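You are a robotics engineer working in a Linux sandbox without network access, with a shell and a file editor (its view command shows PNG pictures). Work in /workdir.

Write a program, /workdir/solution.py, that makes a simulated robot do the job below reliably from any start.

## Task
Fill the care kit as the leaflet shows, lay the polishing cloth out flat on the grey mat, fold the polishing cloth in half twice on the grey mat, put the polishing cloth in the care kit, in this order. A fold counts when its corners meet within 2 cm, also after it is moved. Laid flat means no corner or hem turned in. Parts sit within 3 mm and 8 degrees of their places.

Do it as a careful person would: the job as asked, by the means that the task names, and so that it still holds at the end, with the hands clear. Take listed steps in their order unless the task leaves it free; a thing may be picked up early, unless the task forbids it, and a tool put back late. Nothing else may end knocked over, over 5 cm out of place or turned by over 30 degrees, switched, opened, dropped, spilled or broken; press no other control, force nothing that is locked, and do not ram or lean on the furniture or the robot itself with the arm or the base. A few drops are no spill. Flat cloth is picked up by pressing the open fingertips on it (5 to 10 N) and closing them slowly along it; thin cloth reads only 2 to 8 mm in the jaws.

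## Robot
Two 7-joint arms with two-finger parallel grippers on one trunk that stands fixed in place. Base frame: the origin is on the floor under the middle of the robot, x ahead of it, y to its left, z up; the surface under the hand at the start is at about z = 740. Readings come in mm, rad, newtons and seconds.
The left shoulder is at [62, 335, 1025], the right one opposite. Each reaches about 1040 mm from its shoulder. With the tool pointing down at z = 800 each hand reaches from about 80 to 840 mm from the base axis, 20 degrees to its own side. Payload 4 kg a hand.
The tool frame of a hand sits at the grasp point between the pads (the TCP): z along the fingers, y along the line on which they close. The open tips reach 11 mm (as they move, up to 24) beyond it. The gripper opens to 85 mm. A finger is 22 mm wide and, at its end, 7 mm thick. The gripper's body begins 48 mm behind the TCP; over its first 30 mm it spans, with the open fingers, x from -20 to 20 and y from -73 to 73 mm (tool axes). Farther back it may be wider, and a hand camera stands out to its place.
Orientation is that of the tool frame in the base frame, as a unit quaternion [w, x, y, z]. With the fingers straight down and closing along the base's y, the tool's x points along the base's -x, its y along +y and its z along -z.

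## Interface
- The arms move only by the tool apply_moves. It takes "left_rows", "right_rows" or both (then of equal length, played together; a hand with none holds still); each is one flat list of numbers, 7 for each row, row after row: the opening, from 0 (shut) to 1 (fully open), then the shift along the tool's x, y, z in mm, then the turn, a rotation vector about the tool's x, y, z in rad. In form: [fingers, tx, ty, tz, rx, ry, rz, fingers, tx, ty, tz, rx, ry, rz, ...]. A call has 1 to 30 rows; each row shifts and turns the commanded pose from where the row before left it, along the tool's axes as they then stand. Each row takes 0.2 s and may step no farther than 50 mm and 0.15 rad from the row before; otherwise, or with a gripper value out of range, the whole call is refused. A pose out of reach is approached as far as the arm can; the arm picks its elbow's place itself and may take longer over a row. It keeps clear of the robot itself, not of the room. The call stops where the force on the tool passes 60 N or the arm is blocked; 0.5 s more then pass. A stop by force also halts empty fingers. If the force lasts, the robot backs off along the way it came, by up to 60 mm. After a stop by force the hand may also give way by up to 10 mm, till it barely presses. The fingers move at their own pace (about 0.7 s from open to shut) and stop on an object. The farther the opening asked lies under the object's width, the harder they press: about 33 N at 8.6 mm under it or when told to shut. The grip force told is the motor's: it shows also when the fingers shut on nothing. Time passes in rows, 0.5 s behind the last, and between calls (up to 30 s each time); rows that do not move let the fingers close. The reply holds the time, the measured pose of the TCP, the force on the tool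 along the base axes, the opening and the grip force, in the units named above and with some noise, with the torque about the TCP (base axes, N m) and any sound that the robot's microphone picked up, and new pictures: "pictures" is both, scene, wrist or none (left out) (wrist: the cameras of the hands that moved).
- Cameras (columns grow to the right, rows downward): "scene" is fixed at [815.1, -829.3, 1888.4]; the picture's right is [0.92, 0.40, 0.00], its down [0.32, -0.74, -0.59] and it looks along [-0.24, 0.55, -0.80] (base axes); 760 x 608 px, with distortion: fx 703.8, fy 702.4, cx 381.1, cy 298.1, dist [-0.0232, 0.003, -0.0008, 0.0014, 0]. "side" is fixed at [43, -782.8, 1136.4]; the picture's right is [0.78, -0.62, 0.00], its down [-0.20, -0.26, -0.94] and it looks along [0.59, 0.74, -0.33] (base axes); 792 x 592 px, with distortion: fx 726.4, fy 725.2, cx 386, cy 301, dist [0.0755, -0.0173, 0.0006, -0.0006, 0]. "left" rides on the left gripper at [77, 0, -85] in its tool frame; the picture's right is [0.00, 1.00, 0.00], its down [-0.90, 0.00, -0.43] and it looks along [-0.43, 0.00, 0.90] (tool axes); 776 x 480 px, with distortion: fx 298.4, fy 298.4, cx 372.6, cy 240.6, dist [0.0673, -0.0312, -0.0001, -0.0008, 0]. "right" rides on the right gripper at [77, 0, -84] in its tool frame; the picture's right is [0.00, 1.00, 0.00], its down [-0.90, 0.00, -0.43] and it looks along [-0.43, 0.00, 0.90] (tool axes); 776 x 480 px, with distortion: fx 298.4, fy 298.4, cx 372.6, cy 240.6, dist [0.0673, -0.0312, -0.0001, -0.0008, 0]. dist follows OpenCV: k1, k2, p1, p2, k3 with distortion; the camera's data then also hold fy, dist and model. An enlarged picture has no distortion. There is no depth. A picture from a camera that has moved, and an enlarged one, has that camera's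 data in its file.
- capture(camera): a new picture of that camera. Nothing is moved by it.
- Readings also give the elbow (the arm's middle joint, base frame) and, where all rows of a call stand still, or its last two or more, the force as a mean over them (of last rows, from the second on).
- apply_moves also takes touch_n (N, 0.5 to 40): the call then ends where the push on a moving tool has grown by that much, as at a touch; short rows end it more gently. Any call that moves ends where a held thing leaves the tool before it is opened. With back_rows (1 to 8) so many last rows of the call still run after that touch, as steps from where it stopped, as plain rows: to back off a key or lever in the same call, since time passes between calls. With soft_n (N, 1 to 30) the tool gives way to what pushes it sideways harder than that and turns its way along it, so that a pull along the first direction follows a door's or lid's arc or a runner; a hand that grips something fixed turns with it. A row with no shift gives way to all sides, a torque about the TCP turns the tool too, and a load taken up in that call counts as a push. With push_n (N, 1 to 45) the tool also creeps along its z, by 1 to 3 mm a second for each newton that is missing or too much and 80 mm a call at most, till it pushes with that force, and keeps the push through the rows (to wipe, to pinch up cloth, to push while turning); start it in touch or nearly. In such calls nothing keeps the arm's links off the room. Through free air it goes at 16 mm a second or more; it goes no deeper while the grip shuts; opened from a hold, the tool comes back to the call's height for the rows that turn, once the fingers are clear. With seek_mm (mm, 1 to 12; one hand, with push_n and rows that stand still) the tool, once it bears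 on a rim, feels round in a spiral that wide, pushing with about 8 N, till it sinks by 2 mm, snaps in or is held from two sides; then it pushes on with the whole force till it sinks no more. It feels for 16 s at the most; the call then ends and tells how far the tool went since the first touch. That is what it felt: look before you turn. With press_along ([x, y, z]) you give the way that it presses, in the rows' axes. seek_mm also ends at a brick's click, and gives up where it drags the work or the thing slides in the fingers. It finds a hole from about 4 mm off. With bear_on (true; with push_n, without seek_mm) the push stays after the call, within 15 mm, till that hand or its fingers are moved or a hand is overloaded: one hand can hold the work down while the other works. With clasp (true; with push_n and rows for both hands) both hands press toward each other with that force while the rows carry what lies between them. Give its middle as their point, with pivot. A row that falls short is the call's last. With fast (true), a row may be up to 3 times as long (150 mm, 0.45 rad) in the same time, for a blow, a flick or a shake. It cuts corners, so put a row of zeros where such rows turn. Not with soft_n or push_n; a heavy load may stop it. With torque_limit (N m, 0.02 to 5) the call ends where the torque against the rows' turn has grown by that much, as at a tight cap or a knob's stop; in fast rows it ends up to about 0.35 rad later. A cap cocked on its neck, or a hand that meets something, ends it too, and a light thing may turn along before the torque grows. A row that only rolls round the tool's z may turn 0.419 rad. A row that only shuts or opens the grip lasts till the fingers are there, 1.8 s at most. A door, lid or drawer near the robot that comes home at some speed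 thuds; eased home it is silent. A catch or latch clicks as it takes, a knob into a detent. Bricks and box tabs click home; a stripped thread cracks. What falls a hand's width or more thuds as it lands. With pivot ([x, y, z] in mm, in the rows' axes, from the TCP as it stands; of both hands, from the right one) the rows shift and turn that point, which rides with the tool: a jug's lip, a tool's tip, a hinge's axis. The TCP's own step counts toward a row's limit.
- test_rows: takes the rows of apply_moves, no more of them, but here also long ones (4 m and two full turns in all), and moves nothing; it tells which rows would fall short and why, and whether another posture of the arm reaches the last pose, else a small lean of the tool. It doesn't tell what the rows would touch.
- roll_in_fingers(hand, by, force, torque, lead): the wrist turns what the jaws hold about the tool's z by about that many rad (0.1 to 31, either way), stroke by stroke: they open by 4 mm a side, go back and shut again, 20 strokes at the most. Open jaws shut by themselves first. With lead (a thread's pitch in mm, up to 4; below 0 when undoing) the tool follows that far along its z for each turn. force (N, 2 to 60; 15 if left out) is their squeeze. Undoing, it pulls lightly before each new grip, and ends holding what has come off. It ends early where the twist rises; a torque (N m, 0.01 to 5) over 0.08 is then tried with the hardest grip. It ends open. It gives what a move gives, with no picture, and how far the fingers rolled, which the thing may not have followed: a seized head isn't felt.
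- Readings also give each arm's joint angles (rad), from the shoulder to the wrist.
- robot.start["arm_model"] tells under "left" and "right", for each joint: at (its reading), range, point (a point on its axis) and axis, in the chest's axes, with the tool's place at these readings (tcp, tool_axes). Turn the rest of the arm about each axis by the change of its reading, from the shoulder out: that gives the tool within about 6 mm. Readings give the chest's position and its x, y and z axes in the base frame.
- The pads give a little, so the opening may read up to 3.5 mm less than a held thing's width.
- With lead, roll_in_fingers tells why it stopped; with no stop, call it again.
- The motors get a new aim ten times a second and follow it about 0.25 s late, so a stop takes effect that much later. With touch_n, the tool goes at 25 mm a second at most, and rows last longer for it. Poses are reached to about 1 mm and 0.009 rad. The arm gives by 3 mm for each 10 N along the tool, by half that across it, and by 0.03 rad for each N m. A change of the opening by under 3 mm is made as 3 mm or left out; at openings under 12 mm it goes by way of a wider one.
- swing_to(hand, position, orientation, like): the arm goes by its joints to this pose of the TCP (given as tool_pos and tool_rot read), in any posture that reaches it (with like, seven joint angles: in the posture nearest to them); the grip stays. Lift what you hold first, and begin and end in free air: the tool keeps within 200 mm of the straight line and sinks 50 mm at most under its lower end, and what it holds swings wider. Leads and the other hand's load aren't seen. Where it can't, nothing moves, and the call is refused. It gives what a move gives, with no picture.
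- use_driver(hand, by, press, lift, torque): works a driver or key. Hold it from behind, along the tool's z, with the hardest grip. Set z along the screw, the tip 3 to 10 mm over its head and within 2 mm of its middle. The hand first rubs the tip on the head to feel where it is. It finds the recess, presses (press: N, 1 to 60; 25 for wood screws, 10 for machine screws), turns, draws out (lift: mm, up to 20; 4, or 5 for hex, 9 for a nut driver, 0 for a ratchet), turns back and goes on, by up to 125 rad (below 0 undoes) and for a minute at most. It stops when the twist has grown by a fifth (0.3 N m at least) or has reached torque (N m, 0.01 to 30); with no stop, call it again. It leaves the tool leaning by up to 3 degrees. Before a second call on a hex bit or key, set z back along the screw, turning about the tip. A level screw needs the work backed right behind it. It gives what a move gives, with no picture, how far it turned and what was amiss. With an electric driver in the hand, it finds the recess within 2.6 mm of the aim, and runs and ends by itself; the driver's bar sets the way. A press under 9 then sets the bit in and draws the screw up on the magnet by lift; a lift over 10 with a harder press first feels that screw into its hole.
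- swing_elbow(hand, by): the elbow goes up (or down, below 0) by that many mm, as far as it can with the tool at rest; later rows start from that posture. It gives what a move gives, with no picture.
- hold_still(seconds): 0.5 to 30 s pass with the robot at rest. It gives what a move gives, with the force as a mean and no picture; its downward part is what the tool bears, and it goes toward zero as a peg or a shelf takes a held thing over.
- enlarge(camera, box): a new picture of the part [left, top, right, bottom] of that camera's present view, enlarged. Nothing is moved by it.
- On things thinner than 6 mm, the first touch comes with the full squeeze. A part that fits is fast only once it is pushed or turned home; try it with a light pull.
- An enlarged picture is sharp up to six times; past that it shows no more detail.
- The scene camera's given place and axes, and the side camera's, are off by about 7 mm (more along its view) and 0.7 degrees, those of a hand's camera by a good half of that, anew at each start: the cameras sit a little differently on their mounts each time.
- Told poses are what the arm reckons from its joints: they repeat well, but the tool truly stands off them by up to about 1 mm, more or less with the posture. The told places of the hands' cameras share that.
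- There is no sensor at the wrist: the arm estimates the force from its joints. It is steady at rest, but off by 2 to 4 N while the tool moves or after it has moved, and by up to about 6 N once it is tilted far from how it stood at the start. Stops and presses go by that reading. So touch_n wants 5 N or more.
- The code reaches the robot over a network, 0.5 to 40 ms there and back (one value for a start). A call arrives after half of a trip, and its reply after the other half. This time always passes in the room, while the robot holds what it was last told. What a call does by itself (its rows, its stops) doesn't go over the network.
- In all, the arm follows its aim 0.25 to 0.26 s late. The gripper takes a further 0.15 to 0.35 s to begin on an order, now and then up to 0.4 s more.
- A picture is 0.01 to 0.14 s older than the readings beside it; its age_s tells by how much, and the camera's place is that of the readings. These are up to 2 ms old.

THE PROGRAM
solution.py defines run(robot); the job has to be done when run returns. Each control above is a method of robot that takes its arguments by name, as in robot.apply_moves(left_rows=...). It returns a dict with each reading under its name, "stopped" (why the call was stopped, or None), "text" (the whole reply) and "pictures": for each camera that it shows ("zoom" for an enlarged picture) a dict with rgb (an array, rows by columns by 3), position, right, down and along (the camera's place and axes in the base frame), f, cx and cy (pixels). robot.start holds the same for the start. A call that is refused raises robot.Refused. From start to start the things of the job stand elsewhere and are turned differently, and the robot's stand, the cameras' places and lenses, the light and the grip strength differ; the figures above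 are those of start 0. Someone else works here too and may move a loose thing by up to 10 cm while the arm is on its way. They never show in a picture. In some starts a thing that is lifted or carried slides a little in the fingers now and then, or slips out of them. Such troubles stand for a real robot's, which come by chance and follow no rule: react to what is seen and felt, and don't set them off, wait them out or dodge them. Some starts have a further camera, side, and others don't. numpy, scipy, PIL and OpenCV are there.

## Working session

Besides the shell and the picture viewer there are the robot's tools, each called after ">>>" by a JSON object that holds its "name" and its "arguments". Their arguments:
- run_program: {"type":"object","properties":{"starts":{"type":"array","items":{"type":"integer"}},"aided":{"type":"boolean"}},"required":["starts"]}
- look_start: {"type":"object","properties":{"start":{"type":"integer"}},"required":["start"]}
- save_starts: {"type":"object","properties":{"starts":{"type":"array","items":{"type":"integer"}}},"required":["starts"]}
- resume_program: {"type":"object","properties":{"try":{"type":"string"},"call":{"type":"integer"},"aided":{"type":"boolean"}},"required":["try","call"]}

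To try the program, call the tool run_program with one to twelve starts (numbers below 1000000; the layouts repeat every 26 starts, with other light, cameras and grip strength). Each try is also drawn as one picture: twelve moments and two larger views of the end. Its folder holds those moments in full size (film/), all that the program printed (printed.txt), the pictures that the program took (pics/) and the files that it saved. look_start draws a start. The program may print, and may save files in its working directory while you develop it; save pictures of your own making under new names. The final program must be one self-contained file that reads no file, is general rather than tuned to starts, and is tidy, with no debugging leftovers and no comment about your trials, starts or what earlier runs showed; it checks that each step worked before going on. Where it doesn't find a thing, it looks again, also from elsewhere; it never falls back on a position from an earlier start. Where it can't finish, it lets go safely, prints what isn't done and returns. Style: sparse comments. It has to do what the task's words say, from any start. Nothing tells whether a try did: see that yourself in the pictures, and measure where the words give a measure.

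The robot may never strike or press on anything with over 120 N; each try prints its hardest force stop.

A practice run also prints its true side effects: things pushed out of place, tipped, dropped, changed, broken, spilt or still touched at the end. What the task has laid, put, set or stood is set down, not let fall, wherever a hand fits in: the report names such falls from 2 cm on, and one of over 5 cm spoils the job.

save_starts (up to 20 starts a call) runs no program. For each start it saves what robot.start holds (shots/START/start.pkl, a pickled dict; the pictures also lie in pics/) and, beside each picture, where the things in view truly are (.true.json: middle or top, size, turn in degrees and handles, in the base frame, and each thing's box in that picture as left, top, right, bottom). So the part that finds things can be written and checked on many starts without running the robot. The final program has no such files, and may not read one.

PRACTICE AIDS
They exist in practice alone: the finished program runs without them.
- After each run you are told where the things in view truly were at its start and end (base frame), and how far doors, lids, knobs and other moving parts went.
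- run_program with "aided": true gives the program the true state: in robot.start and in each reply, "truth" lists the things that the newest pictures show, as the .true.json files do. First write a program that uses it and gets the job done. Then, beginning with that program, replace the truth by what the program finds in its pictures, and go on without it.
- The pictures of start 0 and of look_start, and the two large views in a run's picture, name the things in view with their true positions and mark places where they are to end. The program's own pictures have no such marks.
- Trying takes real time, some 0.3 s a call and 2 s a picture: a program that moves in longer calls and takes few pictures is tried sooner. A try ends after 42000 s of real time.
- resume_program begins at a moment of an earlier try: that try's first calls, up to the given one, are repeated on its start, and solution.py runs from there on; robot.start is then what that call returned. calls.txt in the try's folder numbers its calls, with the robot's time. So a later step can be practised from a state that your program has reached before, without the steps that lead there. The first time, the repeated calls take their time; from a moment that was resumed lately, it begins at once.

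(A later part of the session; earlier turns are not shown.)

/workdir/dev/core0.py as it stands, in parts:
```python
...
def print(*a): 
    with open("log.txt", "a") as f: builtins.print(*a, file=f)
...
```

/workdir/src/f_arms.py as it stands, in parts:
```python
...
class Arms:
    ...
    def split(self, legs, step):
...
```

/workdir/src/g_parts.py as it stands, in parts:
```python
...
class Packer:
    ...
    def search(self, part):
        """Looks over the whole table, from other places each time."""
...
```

```bash
cd /workdir && cat dev/cases.py dev/t13.py dev/w3.py dev/mk.sh dev/mkr.sh dev/e7.py dev/pv.py
```

```text
__name__ = 'x'; exec(open('/workdir/dev/t12.py').read())
def cases(runs='064*'):
    for run in sorted(glob.glob('/workdir/runs/' + runs)):
        if run[-3:] in ('469', '478', '479'): continue
        V = list(views_of(run)); txt = open(run + '/log.txt').read()
        mat, kit = [Frame(*eval(x, {'np': np})) for x in re.search(r'frames (\[.*?\]) (\[.*?\])', txt).groups()]
        for m in re.finditer(r'CASE (\w+) (\d+) (\d+) ', txt):
            part = next(p for p in PARTS if p.colour == m[1]); vs = [x for x in V if int(m[2]) < x[0] <= int(m[3])]
            yield run[-3:], part, [x[2] for x in vs], vs[-1][3][part.name], mat, kit
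        a, b = map(int, re.search(r'SWEEP (\d+) (\d+)', txt).groups()); vs = [x for x in V if a < x[0] <= b]
        yield run[-3:], None, [x[2] for x in vs], vs[-1][3], mat, kit
exec(open('/workdir/dev/cases.py').read())
import time
def near_cases():
    out = [c for c in cases() if c[1]]
    V = list(views_of('/workdir/runs/063_start461'))
    for a in (58, 67, 71, 74, 101, 109, 112, 120, 128):
        vs = [x for x in V if x[0] in (a, a + 1)]; out.append((f'461/{a}', PARTS[2], [x[2] for x in vs], vs[-1][3]['black loupe'], Frame(665, 90, 0), Frame(757, -232, 0)))
    return sorted(out, key=lambda c: c[1].colour)
def overlay(v, part, s, c, size=156, half=50):
    im = np.uint8(255 * (crop(v, c, half, size) / 255.) ** 0.8)
    if s is None: return im
    u = v.project(c); k = size / 2 / (half / v.pixel_size(c))
    side = unit(np.cross(s.axis, vec(.6, .7, .39))); ring = circle(24) @ np.array([side, np.cross(s.axis, side), s.axis])
    for h, r, col in ((0, part.bands[0][2], (0, 0, 255)), (part.height, [b for b in part.bands if b[1] == part.height][0][3], (0, 255, 0))):
        cv2.polylines(im, [np.int32(((v.project(s.foot + s.axis * h + ring * r) - u) * k + size / 2) * 16)], True, col, 1, cv2.LINE_AA, 4)
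    return im
def one(i):
    s, part, vs, t, mat, kit = CASES[i]; c = vec(*t['centre']); t0 = time.process_time()
    f = locate(part, vs[:N], c + vec(15, -20, 0), (130, 130)); dt = time.process_time() - t0
    if f is None: return f"{s} {part.colour} NONE tilt {t['tilt']} BAD", overlay(vs[1], part, f, c)
    e = f.foot + f.axis * part.height / 2 - c; tilt = math.degrees(math.acos(np.clip(f.axis[2], -1, 1)))
    return f"{s} {part.colour} err={np.round(e, 1)} tilt={tilt:.0f}/{t['tilt']} s={f.score:.2f} {dt:.1f}s " + 'BAD' * bool(norm(e) > 5.5 or abs(tilt - t['tilt']) > 12), overlay(vs[1], part, f, c)
if sys.argv[0].endswith('t13.py'):
    import multiprocessing as mp
    cv2.setNumThreads(1); N = int(sys.argv[1]); CASES = [c for c in near_cases() if len(sys.argv) < 3 or c[1].colour in sys.argv[2:]]
    sys.modules['x'] = sys.modules['__main__']
    R = mp.Pool(2).map(one, range(len(CASES)))
    for r in R: print(r[0])
    print(sum('BAD' in r[0] for r in R), 'bad of', len(R))
    cv2.imwrite('/workdir/view/z.png', mont([r[1] for r in R], 9, 1.0, [r[0].split()[0] for r in R]))
PATIENCE = 560
_reached = Folder.reached
def reached(self, stage, cloth):
    r = _reached(self, stage, cloth)
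    if stage: log('   reached', stage, bool(r))
    return r
Folder.reached = reached
_go = Arms.go
def go(self, *a, **k):
    try: return _go(self, *a, **k)
    except Trouble as e: log('   MISHAP', repr(e)[:170]); raise
Arms.go = go
for name in ('brush', 'trail', 'stroke', 'put_away'): traced(Folder, name)
_run = run
def run(robot):
    robot = Spy(robot); _run(robot); log('END', robot.n, cloth_truth())
#!/bin/bash
cd /workdir; cat src/[a-i]_*.py dev/spy.py dev/wc.py dev/w0.py "$@" > solution.py; python dev/undef.py solution.py
#!/bin/bash
# dev/mkr.sh source_run experiment.py : builds a resume experiment
cd /workdir; n=$(ls runs | tail -1 | cut -c1-3); cat src/[a-i]_*.py dev/spy.py dev/wc.py dev/w0.py dev/v0.py "$2" > solution.py
echo "FIRST = $((10#$n + 1))" >> solution.py; echo "CAL = \"$(grep -h '^cal' runs/$1/log.txt | head -1)\"" >> solution.py; python dev/undef.py solution.py
def tell(f, tag, centre=None, half=100):
    if centre is not None: snap(f.arms, centre, half)
    C = tc()[0]
    log('   ', tag, widths(f.arms), [f.arms.read(h, 'contact_force') for h in HANDS], ints(C[2]), ints(C[[0, 1, 3]] - C[2]))
def run(robot):
    arms, f = resumed(robot, CAL); var = VARIANTS[variant() % len(VARIANTS)]; log(os.getcwd(), var)
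    views = [View(robot.start['pictures'][h], arms.mounts[h], arms.pose(h)) for h in HANDS] if 'left' in robot.start['pictures'] else None
    square = Outline(views, f.mat.at(z=CLOTH + 1), 0) if views else f.look(azimuth=0)
    pin, half, thick, press = var
    point, across = square.line(1)
    frame = Frame(*point[:2], bearing(across) + 90)
    x, y = frame.local(square.points).T
    centre = (y[x < pin].min() + y[x < pin].max()) / 2
    C = frame.at(40, centre - 70, TABLE + 15)
    pins = either_side(frame.at(pin, centre), frame.yaw, half); W = pin + 14
    def grip(z, w):
        tilt = math.degrees(math.asin(thick / (max(w, 14) + 6)))
        return abreast({h: p - heading(frame.yaw) * w / 2 + UP * z for h, p in pins.items()}, frame.yaw, tilt, w)
    beside = {hand: pose._replace(place=pose.place + heading(frame.yaw + 90) * SIDE[hand] * 30) for hand, pose in grip(110, W).items()}
    arms.go(beside, grip(45, W), grip(14, W))
    ws = np.linspace(W, 13, int((W - 13) / 4) + 1)[1:]
    arms.go(*(grip(z, W) for z in (5, 0, -press, -press)), *(grip(-press, w) for w in ws), grip(-2, 0), grip(-2, 0)); tell(f, 'shut', C, 45)
    arms.go({h: arms.moved(h, heading(frame.yaw) * 40 + UP * 150) for h in HANDS}, step=30); tell(f, 'hang', C + UP * 135 + heading(frame.yaw) * 40, 45)
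VARIANTS = [(41, 55, 1.0, 4), (42, 56, 0.3, 4), (43.5, 57, 1.3, 4), (42, 56, -0.5, 4), (38, 56, 0.8, 4)]
import sys,pickle,glob,json,cv2,os,numpy as np
sys.path.insert(0,'/workdir/dev'); from mont import mont
for f in sorted(glob.glob('/workdir/src/[a-h]_*.py')): exec(open(f).read())
def views_of(run):
    """yields (call, hand, View, truth, reply) for the wrist pictures of a run made with the Spy"""
    txt=open(run+'/log.txt').read(); m=re.search(r"(\{'left.*?\})",txt)
    M=eval(m[1],{'array':np.array}) if m else {h:np.zeros(6) for h in HANDS}
    pics={}
    for j in glob.glob(run+'/pics/*.json'):
        if j.endswith(('left.json','right.json')):
            d=json.load(open(j)); pics[j]=np.array(d['position'],float)
    used=set()
    for p in sorted(glob.glob(run+'/r*.pkl')):
        r,T=pickle.load(open(p,'rb'))
        for h,pic in r['pictures'].items():
            if h not in HANDS: continue
            c=[j for j in sorted(pics) if j.endswith(h+'.json') and j not in used and np.abs(pics[j]-pic['position']).max()<0.2]
            if not c: continue
            used.add(c[0]); pic=dict(pic,rgb=cv2.imread(c[0][:-4]+'png')[...,::-1])
            w,x,y,z=r[h+'_tool_rot']
            v=View(pic,np.array(M[h],float),(vec(*r[h+'_tool_pos']),Rotation.from_quat([x,y,z,w]).as_matrix(),min(85,r[h+'_grip_width']))); v.file=c[0][:-4]+'png'
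            yield int(p[-7:-4]),h,v,T,r
```

```bash
cd /workdir && cat dev/t12.py dev/w0.py dev/spy.py dev/wc.py dev/v0.py && OMP_NUM_THREADS=1 python dev/t13.py 3
```

```text
exec(open('/workdir/dev/pv.py').read())
def crop(v, p, half=60, size=300):
    u, w = v.project(p); k = half / v.pixel_size(p)
    M = np.float32([[size / 2 / k, 0, size / 2 - u * size / 2 / k], [0, size / 2 / k, size / 2 - w * size / 2 / k]])
    return cv2.warpAffine(np.uint8(v.rgb[..., ::-1]), M, (size, size), flags=cv2.INTER_CUBIC)
if __name__ == '__main__':
    ims, lab = [], []
    for run, calls in (('063_start465', (34, 35)), ('063_start467', range(200)), ('063_start461', range(56, 135))):
        for n, h, v, T, r in views_of('/workdir/runs/' + run):
            if n not in calls: continue
            t = T['black loupe']; p = vec(*t['centre'])
            if v.pixel_size(p) > 0.95 or v.pixel_size(p) < 0 or v.sample(v.clear, p[None, None])[0, 0] < .9 and p[2] < 780: continue
            if '467' in run and p[2] < 780: continue
            print(run, n, t, r[h + '_tool_pos'])
            ims.append(np.uint8(255 * (crop(v, p, 45) / 255.) ** 0.7)); lab.append(f'{run[-3:]}/{n}')
    cv2.imwrite('/workdir/view/z.png', mont(ims, 5, 1.0, lab))
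_survey = survey
def survey(arms):
    mat, kit, views = _survey(arms); log('cal', ints(mat), TRUTH['grey mat_top']['top'], arms.mounts); return mat, kit, views
def note(self, tag):
    log('   ', tag, widths(self.arms), ints(tc()[0]))
Folder.note = note
Packer.note = lambda self, tag: log('   ', tag)
def part_truth(part):
    t = TRUTH.get(part.name)
    return t and (vec(*t['centre']), t['tilt'])
def seen_line(part, s):
    t = part_truth(part)
    if s is None or t is None: return f"{part.colour} seen={s is not None} true={t}"
    return f"{part.colour} at {ints(s.foot)} err={s.foot + s.axis * part.height / 2 - t[0]} tilt={math.degrees(math.acos(np.clip(s.axis[2], -1, 1))):.0f}/{t[1]} s={s.score:.2f}"
def ptrace(name, after=None):
    old = getattr(Packer, name)
    def new(self, *a, **k):
        if after is None: log(f"[{self.arms.robot.n}] t={self.arms.reply['t']} {name}", *[x.colour if isinstance(x, Part) else f"{x.hand[0]} az={x.azimuth:.0f} lean={x.lean} room={x.room:.0f}" for x in a if isinstance(x, (Part, Grip))])
        r = old(self, *a, **k)
        if after: after(self, r, *a, **k)
        return r
    setattr(Packer, name, new)
for name in ('search', 'shift', 'insert'): ptrace(name)
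ptrace('__init__', lambda self, r, *a: [log('  survey', seen_line(p, s)) for p, s in self.seen.items()])
for name in ('inspect', 'search'): ptrace(name, lambda self, r, part, *a: log(f'  [{self.arms.robot.n}] saw', seen_line(part, self.seen[part])))
ptrace('take', lambda self, r, part, grip: log('   took', widths(self.arms), part_truth(part)))
_is_seated = is_seated
def is_seated(part, views, foot):
    r = _is_seated(part, views, foot); t = part_truth(part); log('   seated', part.colour, r, *is_seated.last, 'true', t[0] - foot - UP * part.height / 2, t[1]); return r
# ---- development only
import os, pickle, time
TRUTH = {}
np.set_printoptions(precision=1, suppress=True, linewidth=200)
def log(*a):
    with open("log.txt", "a") as f: print(*a, file=f)
def startno(): return int(re.search(r"start(\d+)", os.getcwd())[1])
def say(arms, tag, *hands):
    r = arms.reply
    log(f"[{arms.robot.n}] t={r['t']} {tag}", *[f"| {h[0]} p={r[h+'_tool_pos']} F={r[h+'_contact_force']} w={r[h+'_grip_width']} gf={r[h+'_finger_force']}" for h in hands])
def snap(arms, centre, half=170):
    c = arms.robot.start['pictures'].get('side')
    if c is None: return
    d = centre - c["position"]; z = d @ c["along"]; u, v = c["cx"] + c["f"] * d @ c["right"] / z, c["cy"] + c["f"] * d @ c["down"] / z
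    k = half * c["f"] / z; H, W = c["rgb"].shape[:2]
    try: arms.robot.enlarge(camera='side', box=[int(max(0, u - k)), int(max(0, v - k * .78)), int(min(W, u + k)), int(min(H, v + k * .78))])
    except Exception as e: log('snap', e)
class Spy:
    def __init__(self, robot): self.robot, self.start, self.n, self.Refused = robot, robot.start, 0, robot.Refused; self.note(robot.start, 'start')
    def note(self, r, name):
        for t in r.get("truth") or []: TRUTH[t["name"] + ("_top" if "top" in t else "")] = t
        extra = [l[:260] for l in r["text"].split("\n") if not l.startswith(("left_", "right_", "chest", "t:")) and "joints allow" not in l and l.strip() and name not in ('start', 'enlarge', 'capture')]
        if extra: log(f"    <{self.n}>", *extra)
        if r.get("pictures") and name != 'enlarge':
            slim = {k: v for k, v in r.items() if k != 'pictures'}
            slim['pictures'] = {c: {k: v for k, v in p.items() if k != 'rgb'} for c, p in r['pictures'].items()}
            pickle.dump((slim, dict(TRUTH)), open(f"r{self.n:03d}.pkl", "wb"))
    def __getattr__(self, name):
        def call(**kw):
            r = getattr(self.robot, name)(**kw); self.n += 1; self.note(r, name); return r
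        return call
def ints(a): return np.round(a).astype(int).tolist()
def tc():
    c = TRUTH['polishing cloth']; return np.array(c['own_corners'], float), c
def cloth_truth():
    if 'polishing cloth' not in TRUTH: return ''
    C, c = tc(); P = C[:, :2]
    return f"T {ints(P)} open={c['lies_open']} top={c['top_z']:.0f} max={max(norm(a - b) for a in P for b in P):.0f}"
def traced(cls, name, after=None):
    old = getattr(cls, name, None)
    if old is None: return
    def new(self, *a, **k):
        if after is None: log(f"[{self.arms.robot.n}] t={self.arms.reply['t']} {name}")
        r = old(self, *a, **k)
        if after: after(self, r, *a, **k)
        return r
    setattr(cls, name, new)
def widths(arms): return ' '.join(f"{h[0]}={arms.read(h, 'grip_width')}/{arms.read(h, 'finger_force'):.0f}" for h in HANDS)
def seen(self, o, *a, **k): log(f"  [{self.arms.robot.n}] see A={o.area:.3f} L={ints(o.lengths)} tips={[int(t.angle) for t in o.tips()]}", cloth_truth())
for name in ('spread', 'tug', 'shake_out', 'put_down', 'fold_once', 'fold_twice', 'stow', 'flatten', 'untuck'): traced(Folder, name)
traced(Folder, 'look', seen); traced(Folder, 'stow', seen)
traced(Folder, 'pinch', lambda self, r, grip, width, *a, **k: log('   pinch', width, widths(self.arms)))
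def resumed(robot, text):
    robot = Spy(robot); arms = Arms(robot)
    m = eval(re.search(r"cal (\[.*?\]) (\[.*?\])", text)[2]); M = eval(re.search(r"(\{'left.*?\})", text)[1], {'array': np.array})
    for h in HANDS: arms.mounts[h][:] = M[h]; arms.goal[h] = arms.goal[h]._replace(width=85 if arms.goal[h].width > 84 else arms.goal[h].width)
    log(text); mat = Frame(m[0] + 0.5, m[1], 0); return arms, Folder(arms, mat, Frame(mat.x + 92, mat.y - 322, 0))
def snap(arms, centre, half=170, cam='side'):
    if cam not in CAMS:
        try: CAMS[cam] = arms.robot.capture(camera=cam)['pictures'][cam]
        except Exception: CAMS[cam] = None
    c = CAMS[cam]
    if c is None: return
    d = centre - c["position"]; z = d @ c["along"]; u, v = c["cx"] + c["f"] * d @ c["right"] / z, c["cy"] + c["f"] * d @ c["down"] / z
    k = half * c["f"] / z; H, W = c["rgb"].shape[:2]
    arms.robot.enlarge(camera=cam, box=[int(max(0, u - k)), int(max(0, v - k * .78)), int(min(W, u + k)), int(min(H, v + k * .78))])
CAMS = {}
def variant():
    """Counts the runs of this solution, so that several resumes in a row try several variants."""
    mine = int(os.path.basename(os.getcwd())[:3]) if os.path.basename(os.getcwd())[:3].isdigit() else 0
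    return mine - FIRST
470 black err=[-1.7  0.5  0. ] tilt=0/0 s=0.77 0.8s 
471 black err=[-0.9 -1.4  0.6] tilt=0/0 s=0.60 5.1s 
472 black err=[-0.6  3.  -1. ] tilt=0/2 s=0.60 3.8s 
473 black err=[-0.8  0.2  1.1] tilt=0/0 s=0.80 0.7s 
474 black err=[58.2  7.4  0.8] tilt=124/0 s=0.60 5.0s BAD
475 black err=[-0.2 -0.1  0. ] tilt=0/0 s=0.51 4.3s 
476 black err=[ 1.  -5.7  3.5] tilt=99/98 s=0.59 3.1s BAD
477 black err=[-1.1  0.8  2.6] tilt=96/98 s=0.76 1.1s 
461/58 black err=[-1.7 -0.4  2.6] tilt=96/98 s=0.67 1.1s 
461/67 black err=[-10.6   4.    3.7] tilt=173/98 s=0.56 3.6s BAD
461/71 black err=[-3.1  5.8  4.4] tilt=103/98 s=0.61 2.9s BAD
461/74 black err=[-10.7   3.1   1.3] tilt=91/98 s=0.55 3.5s BAD
461/101 black err=[-1.8  5.5  2.9] tilt=97/98 s=0.56 3.0s BAD
461/109 black err=[-0.5  6.5  5.8] tilt=105/98 s=0.57 4.0s BAD
461/112 black err=[-1.8  4.4  3.2] tilt=98/98 s=0.57 3.3s BAD
461/120 black err=[-3.8 -0.5  1.3] tilt=91/98 s=0.73 1.0s 
461/128 black err=[-4.   1.8  2.1] tilt=86/98 s=0.65 3.4s 
468 blue err=[-0.1 -0.7  0. ] tilt=90/90 s=0.81 1.8s 
470 blue err=[-3.2 -0.1  0.1] tilt=88/89 s=0.84 1.6s 
471 blue err=[-0.4  0.7  0. ] tilt=90/90 s=0.91 1.7s 
472 blue err=[ 43.8 -23.9   0.7] tilt=99/90 s=0.53 1.5s BAD
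473 blue err=[-1.7 -0.3  1.4] tilt=90/90 s=0.92 1.8s 
474 blue err=[-1.   2.9  0. ] tilt=90/90 s=0.89 1.5s 
475 blue err=[-1.1  1.1  3. ] tilt=92/90 s=0.89 1.8s 
476 blue err=[42.8 11.4  3.8] tilt=96/91 s=0.53 1.6s BAD
477 blue err=[ 0.6 -0.6  0. ] tilt=90/90 s=0.86 1.9s 
468 green NONE tilt 90 BAD
470 green NONE tilt 90 BAD
471 green NONE tilt 86 BAD
472 green err=[ 1.2 -0.1  1.2] tilt=92/90 s=0.88 1.4s 
473 green NONE tilt 90 BAD
474 green NONE tilt 90 BAD
475 green NONE tilt 89 BAD
476 green NONE tilt 90 BAD
477 green NONE tilt 90 BAD
468 red err=[ 0.2 -1.4 -3.5] tilt=0/5 s=0.82 0.6s 
470 red err=[-0.4 -0.  -0.5] tilt=0/1 s=0.87 0.7s 
471 red err=[ 1.2  1.1 -0.5] tilt=0/1 s=0.90 0.6s 
472 red err=[-0.   2.8  0.6] tilt=93/89 s=0.87 1.9s 
473 red err=[-0.7  0.3  0.5] tilt=0/0 s=0.92 0.7s 
474 red err=[-0.1  2.1 -0.5] tilt=0/0 s=0.84 0.7s 
476 red err=[0.8 0.3 0.5] tilt=0/0 s=0.87 0.7s 
477 red NONE tilt 175 BAD
19 bad of 43
```

View /workdir/view/z.png

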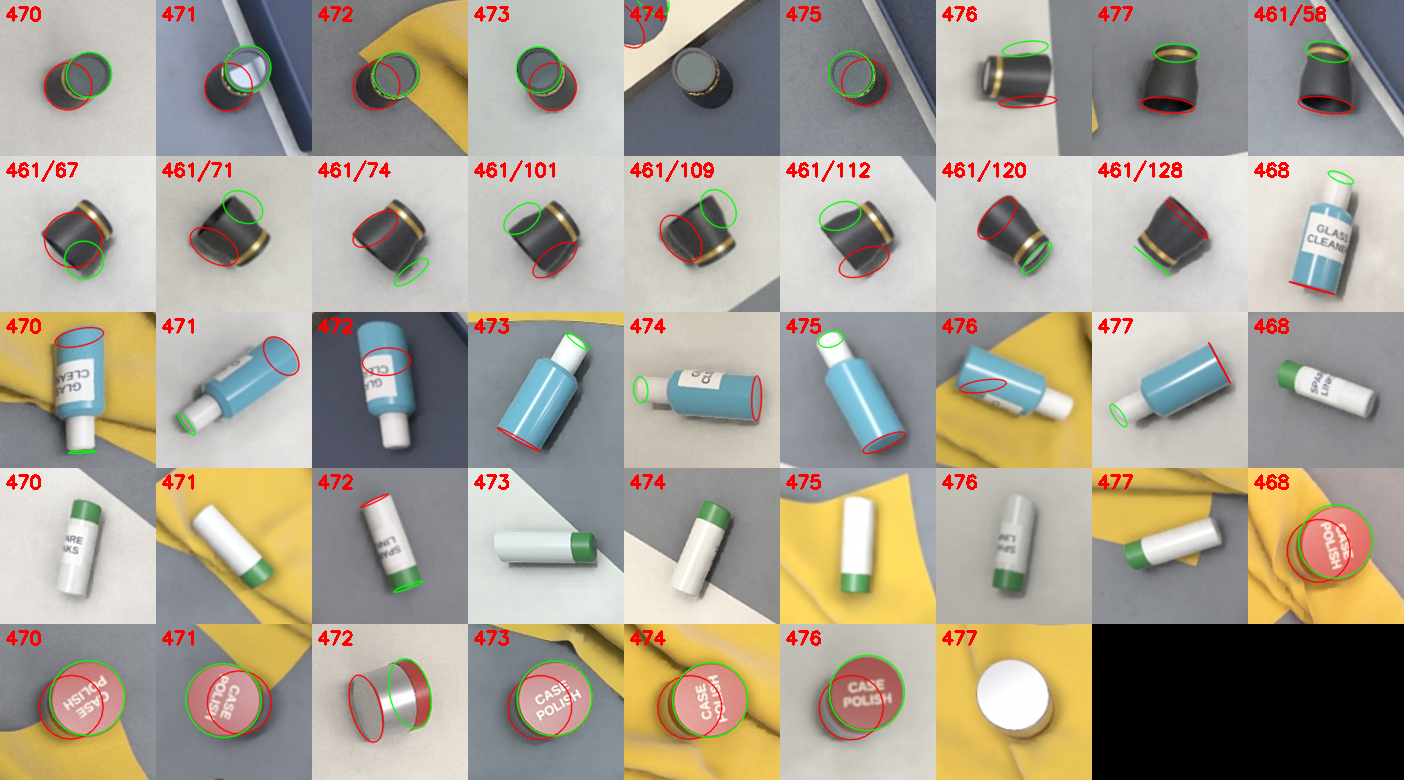

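```bash
cd /workdir && grep -h "inhand" runs/*/log.txt | wc -l; grep "inhand" runs/*/log.txt | python -c "
import sys,re,numpy as np
for l in sys.stdin:
    m=re.search(r'inhand \[(.*?)\].*depth (\S+)',l)
    if not m: continue
    v=np.array(m[1].split(),float); d=float(m[2])
    if np.abs(v).max()>2.5 or d<13: print(l.strip()[5:120])
"; grep -c "MISHAP" runs/063*/log.txt; ls runs | cut -c1-3 | uniq -c | tail -22 | tr '\n' ' '
```

```text
60
044_start317/log.txt:    inhand [ 0.7  0.4 -0. ] depth 2.0
044_start319/log.txt:    inhand [-0.1 -0.2 -0. ] depth 0.3
044_start321/log.txt:    inhand [ 0.  -0.3 -0. ] depth 12.9
044_start321/log.txt:    inhand [-1.6 -2.2  0. ] depth 0.1
063_start442/log.txt:    inhand [-0.  -1.1  0. ] depth 0.6
063_start445/log.txt:    inhand [ 0.1  0.9 -0. ] depth 2.3
063_start456/log.txt:    inhand [-0.6  0.8 -0. ] depth 10.7
063_start460/log.txt:    inhand [-0.8 -1.1 -0. ] depth 11.0
063_start460/log.txt:    inhand [ 1.   0.5 -0. ] depth 2.8
063_start465/log.txt:    inhand [-1.  -2.1  0. ] depth -8.4
runs/063_start442/log.txt:0
runs/063_start443/log.txt:0
runs/063_start445/log.txt:0
runs/063_start446/log.txt:0
runs/063_start449/log.txt:0
runs/063_start454/log.txt:0
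runs/063_start456/log.txt:1
runs/063_start458/log.txt:1
runs/063_start460/log.txt:1
runs/063_start461/log.txt:1
runs/063_start465/log.txt:3
runs/063_start467/log.txt:0
     12 043       4 044       8 045       1 046       1 047       1 048       1 049      12 050       1 051      12 052       1 053       1 054       1 055       1 056       1 057       1 058       1 059       1 060       1 061       1 062      12 063      12 064 
```

```bash
cd /workdir && for s in 456 458 460 461 465; do echo == $s; grep -v "seated\|survey" runs/063_start$s/log.txt | head -42 | cut -c1-230; done
```

```text
== 456
cal [565, 91, 0] [565.0, 90.0, 740.0] {'left': array([ 2.3,  0.7, -5.8, -1. ,  1.8,  1.9]), 'right': array([ 1.2, -0.4,  0.2, -0.2, -0.3,  1.1])}
  [9] saw blue at [618, 382, 740] err=[0.5 1.9 0. ] tilt=0/0 s=0.80
[9] t=39.8 shift blue l az=5 lean=20 room=31
   took l=27.5/26 r=85.3/0 (array([617., 381., 776.]), 0)
    <13> stopped in row 3 (left hand): the force on the tool changed by as much as was asked; the commanded pose now lies on the row's line, as far along as the tool got
  [18] saw blue at [517, 345, 740] err=[2.2 0.5 0. ] tilt=0/0 s=0.83
[18] t=60.0 insert blue r az=56 lean=25 room=65
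   took l=85.3/0 r=27.5/26 (array([516., 344., 776.]), 0)
    <23> stopped in row 6 (right hand): the force on the tool changed by as much as was asked; the commanded pose now lies on the row's line, as far along as the tool got
    inhand [-0.6  0.8 -0. ] depth 10.7
  [34] saw red at [444, 496, 740] err=[-0.5  1.3  0.5] tilt=0/0 s=0.84
[34] t=93.0 shift red l az=23 lean=20 room=99
   took l=43.5/26 r=85.3/0 (array([444., 496., 755.]), 0)
    <38> stopped in row 3 (left hand): the force on the tool changed by as much as was asked; the commanded pose now lies on the row's line, as far along as the tool got
  [42] saw red at [516, 345, 740] err=[0.4 0.3 0.5] tilt=0/0 s=0.88
[42] t=115.5 insert red r az=56 lean=25 room=58
   took l=85.3/0 r=44.0/27 (array([516., 345., 755.]), 0)
    <44> stopped in row 6 (right hand): the held thing left the tool; the commanded pose is now the measured one
   MISHAP Slipped('the right hand lost its hold')
[45] t=124.5 search red
  [48] saw red at [507, 359, 740] err=[-0.1  2.   0.5] tilt=0/0 s=0.76
  [51] saw red at [509, 357, 740] err=[ 1.5 -0.1  0.5] tilt=0/0 s=0.88
[51] t=142.0 insert red r az=57 lean=25 room=56
   took l=85.3/0 r=43.5/27 (array([509., 356., 755.]), 0)
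    inhand [-1.4  0.3 -0. ] depth 13.8
  [63] saw black at [621, 305, 740] err=[0.3 1.6 0. ] tilt=0/0 s=0.74
[63] t=170.8 shift black l az=-3 lean=20 room=99
   took l=27.3/16 r=85.3/0 (array([621., 305., 757.]), 0)
    <67> stopped in row 3 (left hand): the force on the tool changed by as much as was asked; the commanded pose now lies on the row's line, as far along as the tool got
  [71] saw black at [540, 320, 740] err=[1.4 0.  0. ] tilt=0/0 s=0.79
[71] t=190.2 insert black r az=54 lean=25 room=93
[73] t=197.7 search black
  [76] saw black at [597, 353, 740] err=[-0.3  1.4  0. ] tilt=0/0 s=0.70
  [79] saw black at [597, 354, 740] err=[-0.2  1.7  0. ] tilt=0/0 s=0.78
[79] t=224.1 shift black l az=2 lean=20 room=99
   took l=26.7/19 r=85.3/0 (array([597., 353., 757.]), 0)
    <83> stopped in row 3 (left hand): the force on the tool changed by as much as was asked; the commanded pose now lies on the row's line, as far along as the tool got
  [87] saw black at [541, 319, 740] err=[ 0.9 -0.5  0. ] tilt=0/0 s=0.79
[87] t=243.5 insert black r az=54 lean=25 room=94
   took l=84.8/0 r=26.5/18 (array([540., 320., 757.]), 0)
    <92> stopped in row 6 (right hand): the force on the tool changed by as much as was asked; the commanded pose now lies on the row's line, as far along as the tool got
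    inhand [-0.9  0.   0. ] depth 13.9
== 458
cal [566, -11, 0] [565.0, -10.0, 740.0] {'left': array([-0.3,  2.7, -1.5, -1.4, -1.4,  1.7]), 'right': array([-1.8, -0.3, -7.7, -0.3,  0.2,  0.2])}
  [9] saw blue at [707, 412, 740] err=[ 1.5 -1.   0. ] tilt=0/0 s=0.83
[9] t=42.3 shift blue l az=7 lean=20 room=99
   took l=27.6/18 r=85.2/0 (array([705., 411., 776.]), 0)
    <13> stopped in row 3 (left hand): the force on the tool changed by as much as was asked; the commanded pose now lies on the row's line, as far along as the tool got
  [18] saw blue at [418, 322, 740] err=[ 0.9 -0.5  0. ] tilt=0/0 s=0.85
[18] t=64.3 insert blue r az=62 lean=25 room=58
   took l=85.2/0 r=28.1/17 (array([418., 321., 776.]), 0)
    inhand [-0.1  0.9 -0. ] depth 15.2
  [31] saw red at [504, 250, 740] err=[ 0.1 -1.5  0.5] tilt=0/0 s=0.90
[31] t=95.4 insert red r az=53 lean=25 room=65
   took l=85.2/0 r=43.9/19 (array([504., 250., 755.]), 0)
    <33> stopped in row 6 (right hand): the held thing left the tool; the commanded pose is now the measured one
   MISHAP Slipped('the right hand lost its hold')
[34] t=105.0 search red
END 43 T [[443, 3], [388, -70], [653, -121], [676, 119]] open=0.44 top=771 max=344
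== 460
cal [615, 40, 0] [615.0, 40.0, 740.0] {'left': array([-4. , -3.1,  3.6, -1.8,  0.1, -0.1]), 'right': array([ 1.9,  3.1, -4.9,  0.6,  1.9, -0.5])}
  [10] saw blue at [447, 264, 740] err=[ 1.1 -0.   0. ] tilt=0/0 s=0.82
[10] t=45.0 insert blue r az=57 lean=25 room=99
   took l=85.3/0 r=27.5/28 (array([446., 264., 776.]), 0)
    <12> stopped in row 5 (right hand): the held thing left the tool; the commanded pose is now the measured one
   MISHAP Slipped('the right hand lost its hold')
[13] t=55.9 search blue
  [16] saw blue at [435, 267, 754] err=[ 1.7 -1.1  0.1] tilt=90/90 s=0.87
  [19] saw blue at [434, 267, 754] err=[ 0.8 -1.4  0.9] tilt=89/90 s=0.91
[19] t=75.3 shift blue r az=123 lean=55 room=99
   took l=85.3/0 r=27.9/26 (array([453., 238., 754.]), 90)
    <23> stopped in row 3 (right hand): the force on the tool changed by as much as was asked; the commanded pose now lies on the row's line, as far along as the tool got
  [27] saw blue at [493, 145, 740] err=[ 0.9 -0.3  0. ] tilt=0/0 s=0.87
[27] t=101.2 insert blue r az=48 lean=25 room=99
   took l=85.3/0 r=27.9/26 (array([493., 145., 776.]), 0)
    inhand [ 0.1  0.3 -0. ] depth 15.3
  [40] saw red at [632, 315, 740] err=[ 0.4 -0.6  0.5] tilt=0/0 s=0.89
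[40] t=135.8 shift red l az=-2 lean=20 room=67
   took l=43.7/26 r=85.3/0 (array([632., 316., 755.]), 0)
    <44> stopped in row 3 (left hand): the force on the tool changed by as much as was asked; the commanded pose now lies on the row's line, as far along as the tool got
  [48] saw red at [542, 270, 740] err=[ 0.6 -1.1  0.5] tilt=0/0 s=0.89
[48] t=154.4 insert red r az=52 lean=25 room=87
   took l=84.8/0 r=43.3/27 (array([542., 270., 755.]), 0)
    <53> stopped in row 6 (right hand): the force on the tool changed by as much as was asked; the commanded pose now lies on the row's line, as far along as the tool got
    inhand [-0.8 -1.1 -0. ] depth 11.0
  [61] saw black at [545, 402, 740] err=[-0.2 -0.3  0. ] tilt=0/0 s=0.74
[61] t=183.7 shift black l az=8 lean=20 room=99
   took l=26.9/20 r=85.3/0 (array([545., 402., 757.]), 0)
    <65> stopped in row 3 (left hand): the force on the tool changed by as much as was asked; the commanded pose now lies on the row's line, as far along as the tool got
  [69] saw black at [541, 270, 740] err=[-0.4 -0.2  0. ] tilt=0/0 s=0.78
[69] t=204.2 insert black r az=52 lean=25 room=99
   took l=85.3/0 r=26.9/21 (array([540., 270., 757.]), 0)
    inhand [ 0.3 -0.3  0. ] depth 15.0
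  [81] saw green at [707, 452, 740] err=[ 0.4 -0.6  0. ] tilt=0/0 s=0.86
[81] t=232.2 shift green l az=10 lean=20 room=99
   took l=17.6/26 r=85.3/0 (array([707., 454., 769.]), 0)
    <85> stopped in row 3 (left hand): the force on the tool changed by as much as was asked; the commanded pose now lies on the row's line, as far along as the tool got
  [89] saw green at [542, 270, 740] err=[ 0.8 -1.1  0. ] tilt=0/0 s=0.84
[89] t=251.2 insert green r az=52 lean=25 room=99
   took l=84.8/0 r=18.1/26 (array([543., 270., 769.]), 0)
    <94> stopped in row 6 (right hand): the force on the tool changed by as much as was asked; the commanded pose now lies on the row's line, as far along as the tool got
    inhand [ 1.   0.5 -0. ] depth 2.8
== 461
cal [665, 89, 0] [665.0, 90.0, 740.0] {'left': array([-4.3,  1.1,  4. , -1.1, -0.3, -1.3]), 'right': array([-2.3,  0.5, -1.5, -0.9,  1.2, -0.5])}
  [9] saw blue at [479, 478, 741] err=[-0.1 -1.7  0.8] tilt=0/0 s=0.81
[9] t=39.6 shift blue l az=19 lean=20 room=99
   took l=28.1/29 r=85.0/0 (array([480., 478., 776.]), 0)
    <13> stopped in row 3 (left hand): the force on the tool changed by as much as was asked; the commanded pose now lies on the row's line, as far along as the tool got
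  [17] saw blue at [516, 194, 740] err=[ 0.1 -0.   0. ] tilt=0/0 s=0.88
[17] t=65.1 insert blue r az=49 lean=25 room=67
   took l=84.6/0 r=28.1/29 (array([516., 193., 776.]), 0)
    inhand [ 1.   1.1 -0. ] depth 15.2
  [30] saw red at [702, 408, 740] err=[-0.2 -0.8  0.5] tilt=0/0 s=0.89
[30] t=98.0 shift red l az=7 lean=20 room=26
   took l=43.3/29 r=85.0/0 (array([703., 408., 755.]), 0)
    <34> stopped in row 3 (left hand): the force on the tool changed by as much as was asked; the commanded pose now lies on the row's line, as far along as the tool got
  [38] saw red at [515, 194, 740] err=[0.5 0.1 0.5] tilt=0/0 s=0.93
[38] t=121.2 insert red r az=49 lean=25 room=62
   took l=84.6/0 r=43.3/30 (array([516., 194., 755.]), 0)
    inhand [ 0.9  1.1 -0. ] depth 15.4
  [50] saw black at [498, 306, 740] err=[-0.2  0.1  0. ] tilt=0/0 s=0.72
[50] t=154.1 insert black r az=56 lean=25 room=99
   took l=84.6/0 r=27.3/18 (array([498., 306., 757.]), 0)
    <52> stopped in row 18 (right hand): the held thing left the tool; the commanded pose is now the measured one
   MISHAP Slipped('the right hand lost its hold')
[53] t=165.8 search black
  [56] saw black at [664, -82, 757] err=[ 0.3 -0.4  1.4] tilt=91/98 s=0.64
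  [59] saw black at [662, -82, 760] err=[-1.8 -0.2  2.7] tilt=96/98 s=0.67
[59] t=191.6 shift black l az=-35 lean=25 room=-1
    <60> stopped in row 12 (left hand): the held thing left the tool; the commanded pose is now the measured one
   took l=31.6/30 r=85.0/0 (array([679., -93., 755.]), 98)
    <64> stopped in row 3 (left hand): the force on the tool changed by as much as was asked; the commanded pose now lies on the row's line, as far along as the tool got
  [68] saw black at [533, 421, 776] err=[-10.6   4.2   3.9] tilt=173/98 s=0.57
  [72] saw black at [524, 419, 763] err=[-2.9  5.6  4.5] tilt=103/98 s=0.61
  [75] saw black at [536, 423, 740] err=[-6.8  3.8  2. ] tilt=0/98 s=0.50
[75] t=233.7 shift black l az=10 lean=20 room=99
    <76> stopped in row 18 (left hand): the held thing left the tool; the commanded pose is now the measured one
[78] t=247.0 search black
  [81] saw black at [751, -259, 776] err=[ 208.9 -686.6    8.3] tilt=140/98 s=0.58
  [84] saw black at [746, -260, 755] err=[ 211.9 -686.1    5.5] tilt=72/98 s=0.63
[84] t=273.9 shift black r az=-30 lean=25 room=4
    <85> stopped in row 13 (right hand): the held thing left the tool; the commanded pose is now the measured one
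[87] t=285.5 search black
  [90] saw black at [752, -259, 776] err=[ 209.6 -686.3    8.3] tilt=140/98 s=0.58
  [93] saw black at [745, -265, 755] err=[ 212.5 -685.6    6.1] tilt=69/98 s=0.61
== 465
cal [615, -60, 0] [615.0, -60.0, 740.0] {'left': array([-2.5, -0.9,  5.6, -1.7,  0.8, -1. ]), 'right': array([-2.9, -0.7,  0. , -0.5,  1.9, -2. ])}
  [9] saw blue at [528, 210, 740] err=[-0.   0.2  0. ] tilt=0/0 s=0.85
[9] t=44.1 insert blue r az=49 lean=25 room=40
   took l=85.3/0 r=27.5/20 (array([528., 210., 776.]), 0)
    inhand [ 0.4 -0.3 -0. ] depth 14.6
  [20] saw red at [602, 199, 740] err=[-0.5  0.9  0.5] tilt=0/0 s=0.90
[20] t=72.3 insert red r az=45 lean=25 room=50
   took l=85.3/0 r=44.1/20 (array([602., 199., 755.]), 0)
    inhand [ 0.7 -0.1 -0. ] depth 14.9
  [31] saw black at [549, 290, 740] err=[-0.2  1.1  0. ] tilt=0/0 s=0.78
[31] t=100.2 insert black r az=52 lean=25 room=99
   took l=85.3/0 r=27.5/20 (array([549., 290., 757.]), 0)
    <36> stopped in row 4 (right hand): the force on the tool changed by as much as was asked; the commanded pose now lies on the row's line, as far along as the tool got
    inhand [-1.  -2.1  0. ] depth -8.4
    <38> the right tool went since the first touch: [-0.6, 7.1, -9.5] stopped in row 8 (right hand): it sank and bears again, or is held from two sides; the commanded pose is now the measured one
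    <41> stopped in row 2 (right hand): the force on the tool changed by as much as was asked; the commanded pose now lies on the row's line, as far along as the tool got
  [45] saw black seen=False true=(array([ 577., -400.,  762.]), 0)
[45] t=143.6 search black
  [48] saw black at [687, -418, 755] err=[126.3 -19.3  -1.1] tilt=70/0 s=0.53
  [52] saw black at [691, -410, 756] err=[126.1 -22.   -2.7] tilt=77/0 s=0.57
[52] t=176.4 shift black r az=-45 lean=25 room=6
   took l=85.3/0 r=23.2/4 (array([ 580., -400.,  762.]), 0)
   MISHAP Slipped('the right hand lost its hold')
[55] t=193.1 search black
  [58] saw black at [692, -416, 755] err=[127.3 -16.9  -0.6] tilt=67/0 s=0.53
  [61] saw black at [696, -407, 755] err=[126.  -19.6  -1.6] tilt=72/0 s=0.58
[61] t=216.8 shift black r az=-50 lean=25 room=2
[63] t=226.7 search black
  [66] saw black at [698, -414, 755] err=[129.9 -17.7  -0.8] tilt=68/0 s=0.53
  [69] saw black at [700, -407, 755] err=[128.4 -19.4  -0.9] tilt=69/0 s=0.58
[69] t=255.4 shift black r az=-39 lean=10 room=3
[71] t=264.9 search black
  [74] saw black at [698, -412, 754] err=[128.9 -17.6   0. ] tilt=62/0 s=0.53
  [78] saw black at [699, -407, 755] err=[128.8 -19.2  -2. ] tilt=74/0 s=0.57
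[78] t=291.1 shift black r az=-34 lean=10 room=-0
[80] t=302.0 search black
  [83] saw black at [703, -408, 777] err=[127.  -17.1   1.2] tilt=143/0 s=0.54
  [87] saw black at [699, -407, 755] err=[128.7 -19.2  -2.1] tilt=75/0 s=0.57
[87] t=329.2 shift black r az=-36 lean=10 room=1
    <88> stopped in row 14 (right hand): the held thing left the tool; the commanded pose is now the measured one
   took l=85.3/0 r=23.2/4 (array([ 584., -397.,  762.]), 0)
   MISHAP Slipped('the right hand lost its hold')
```

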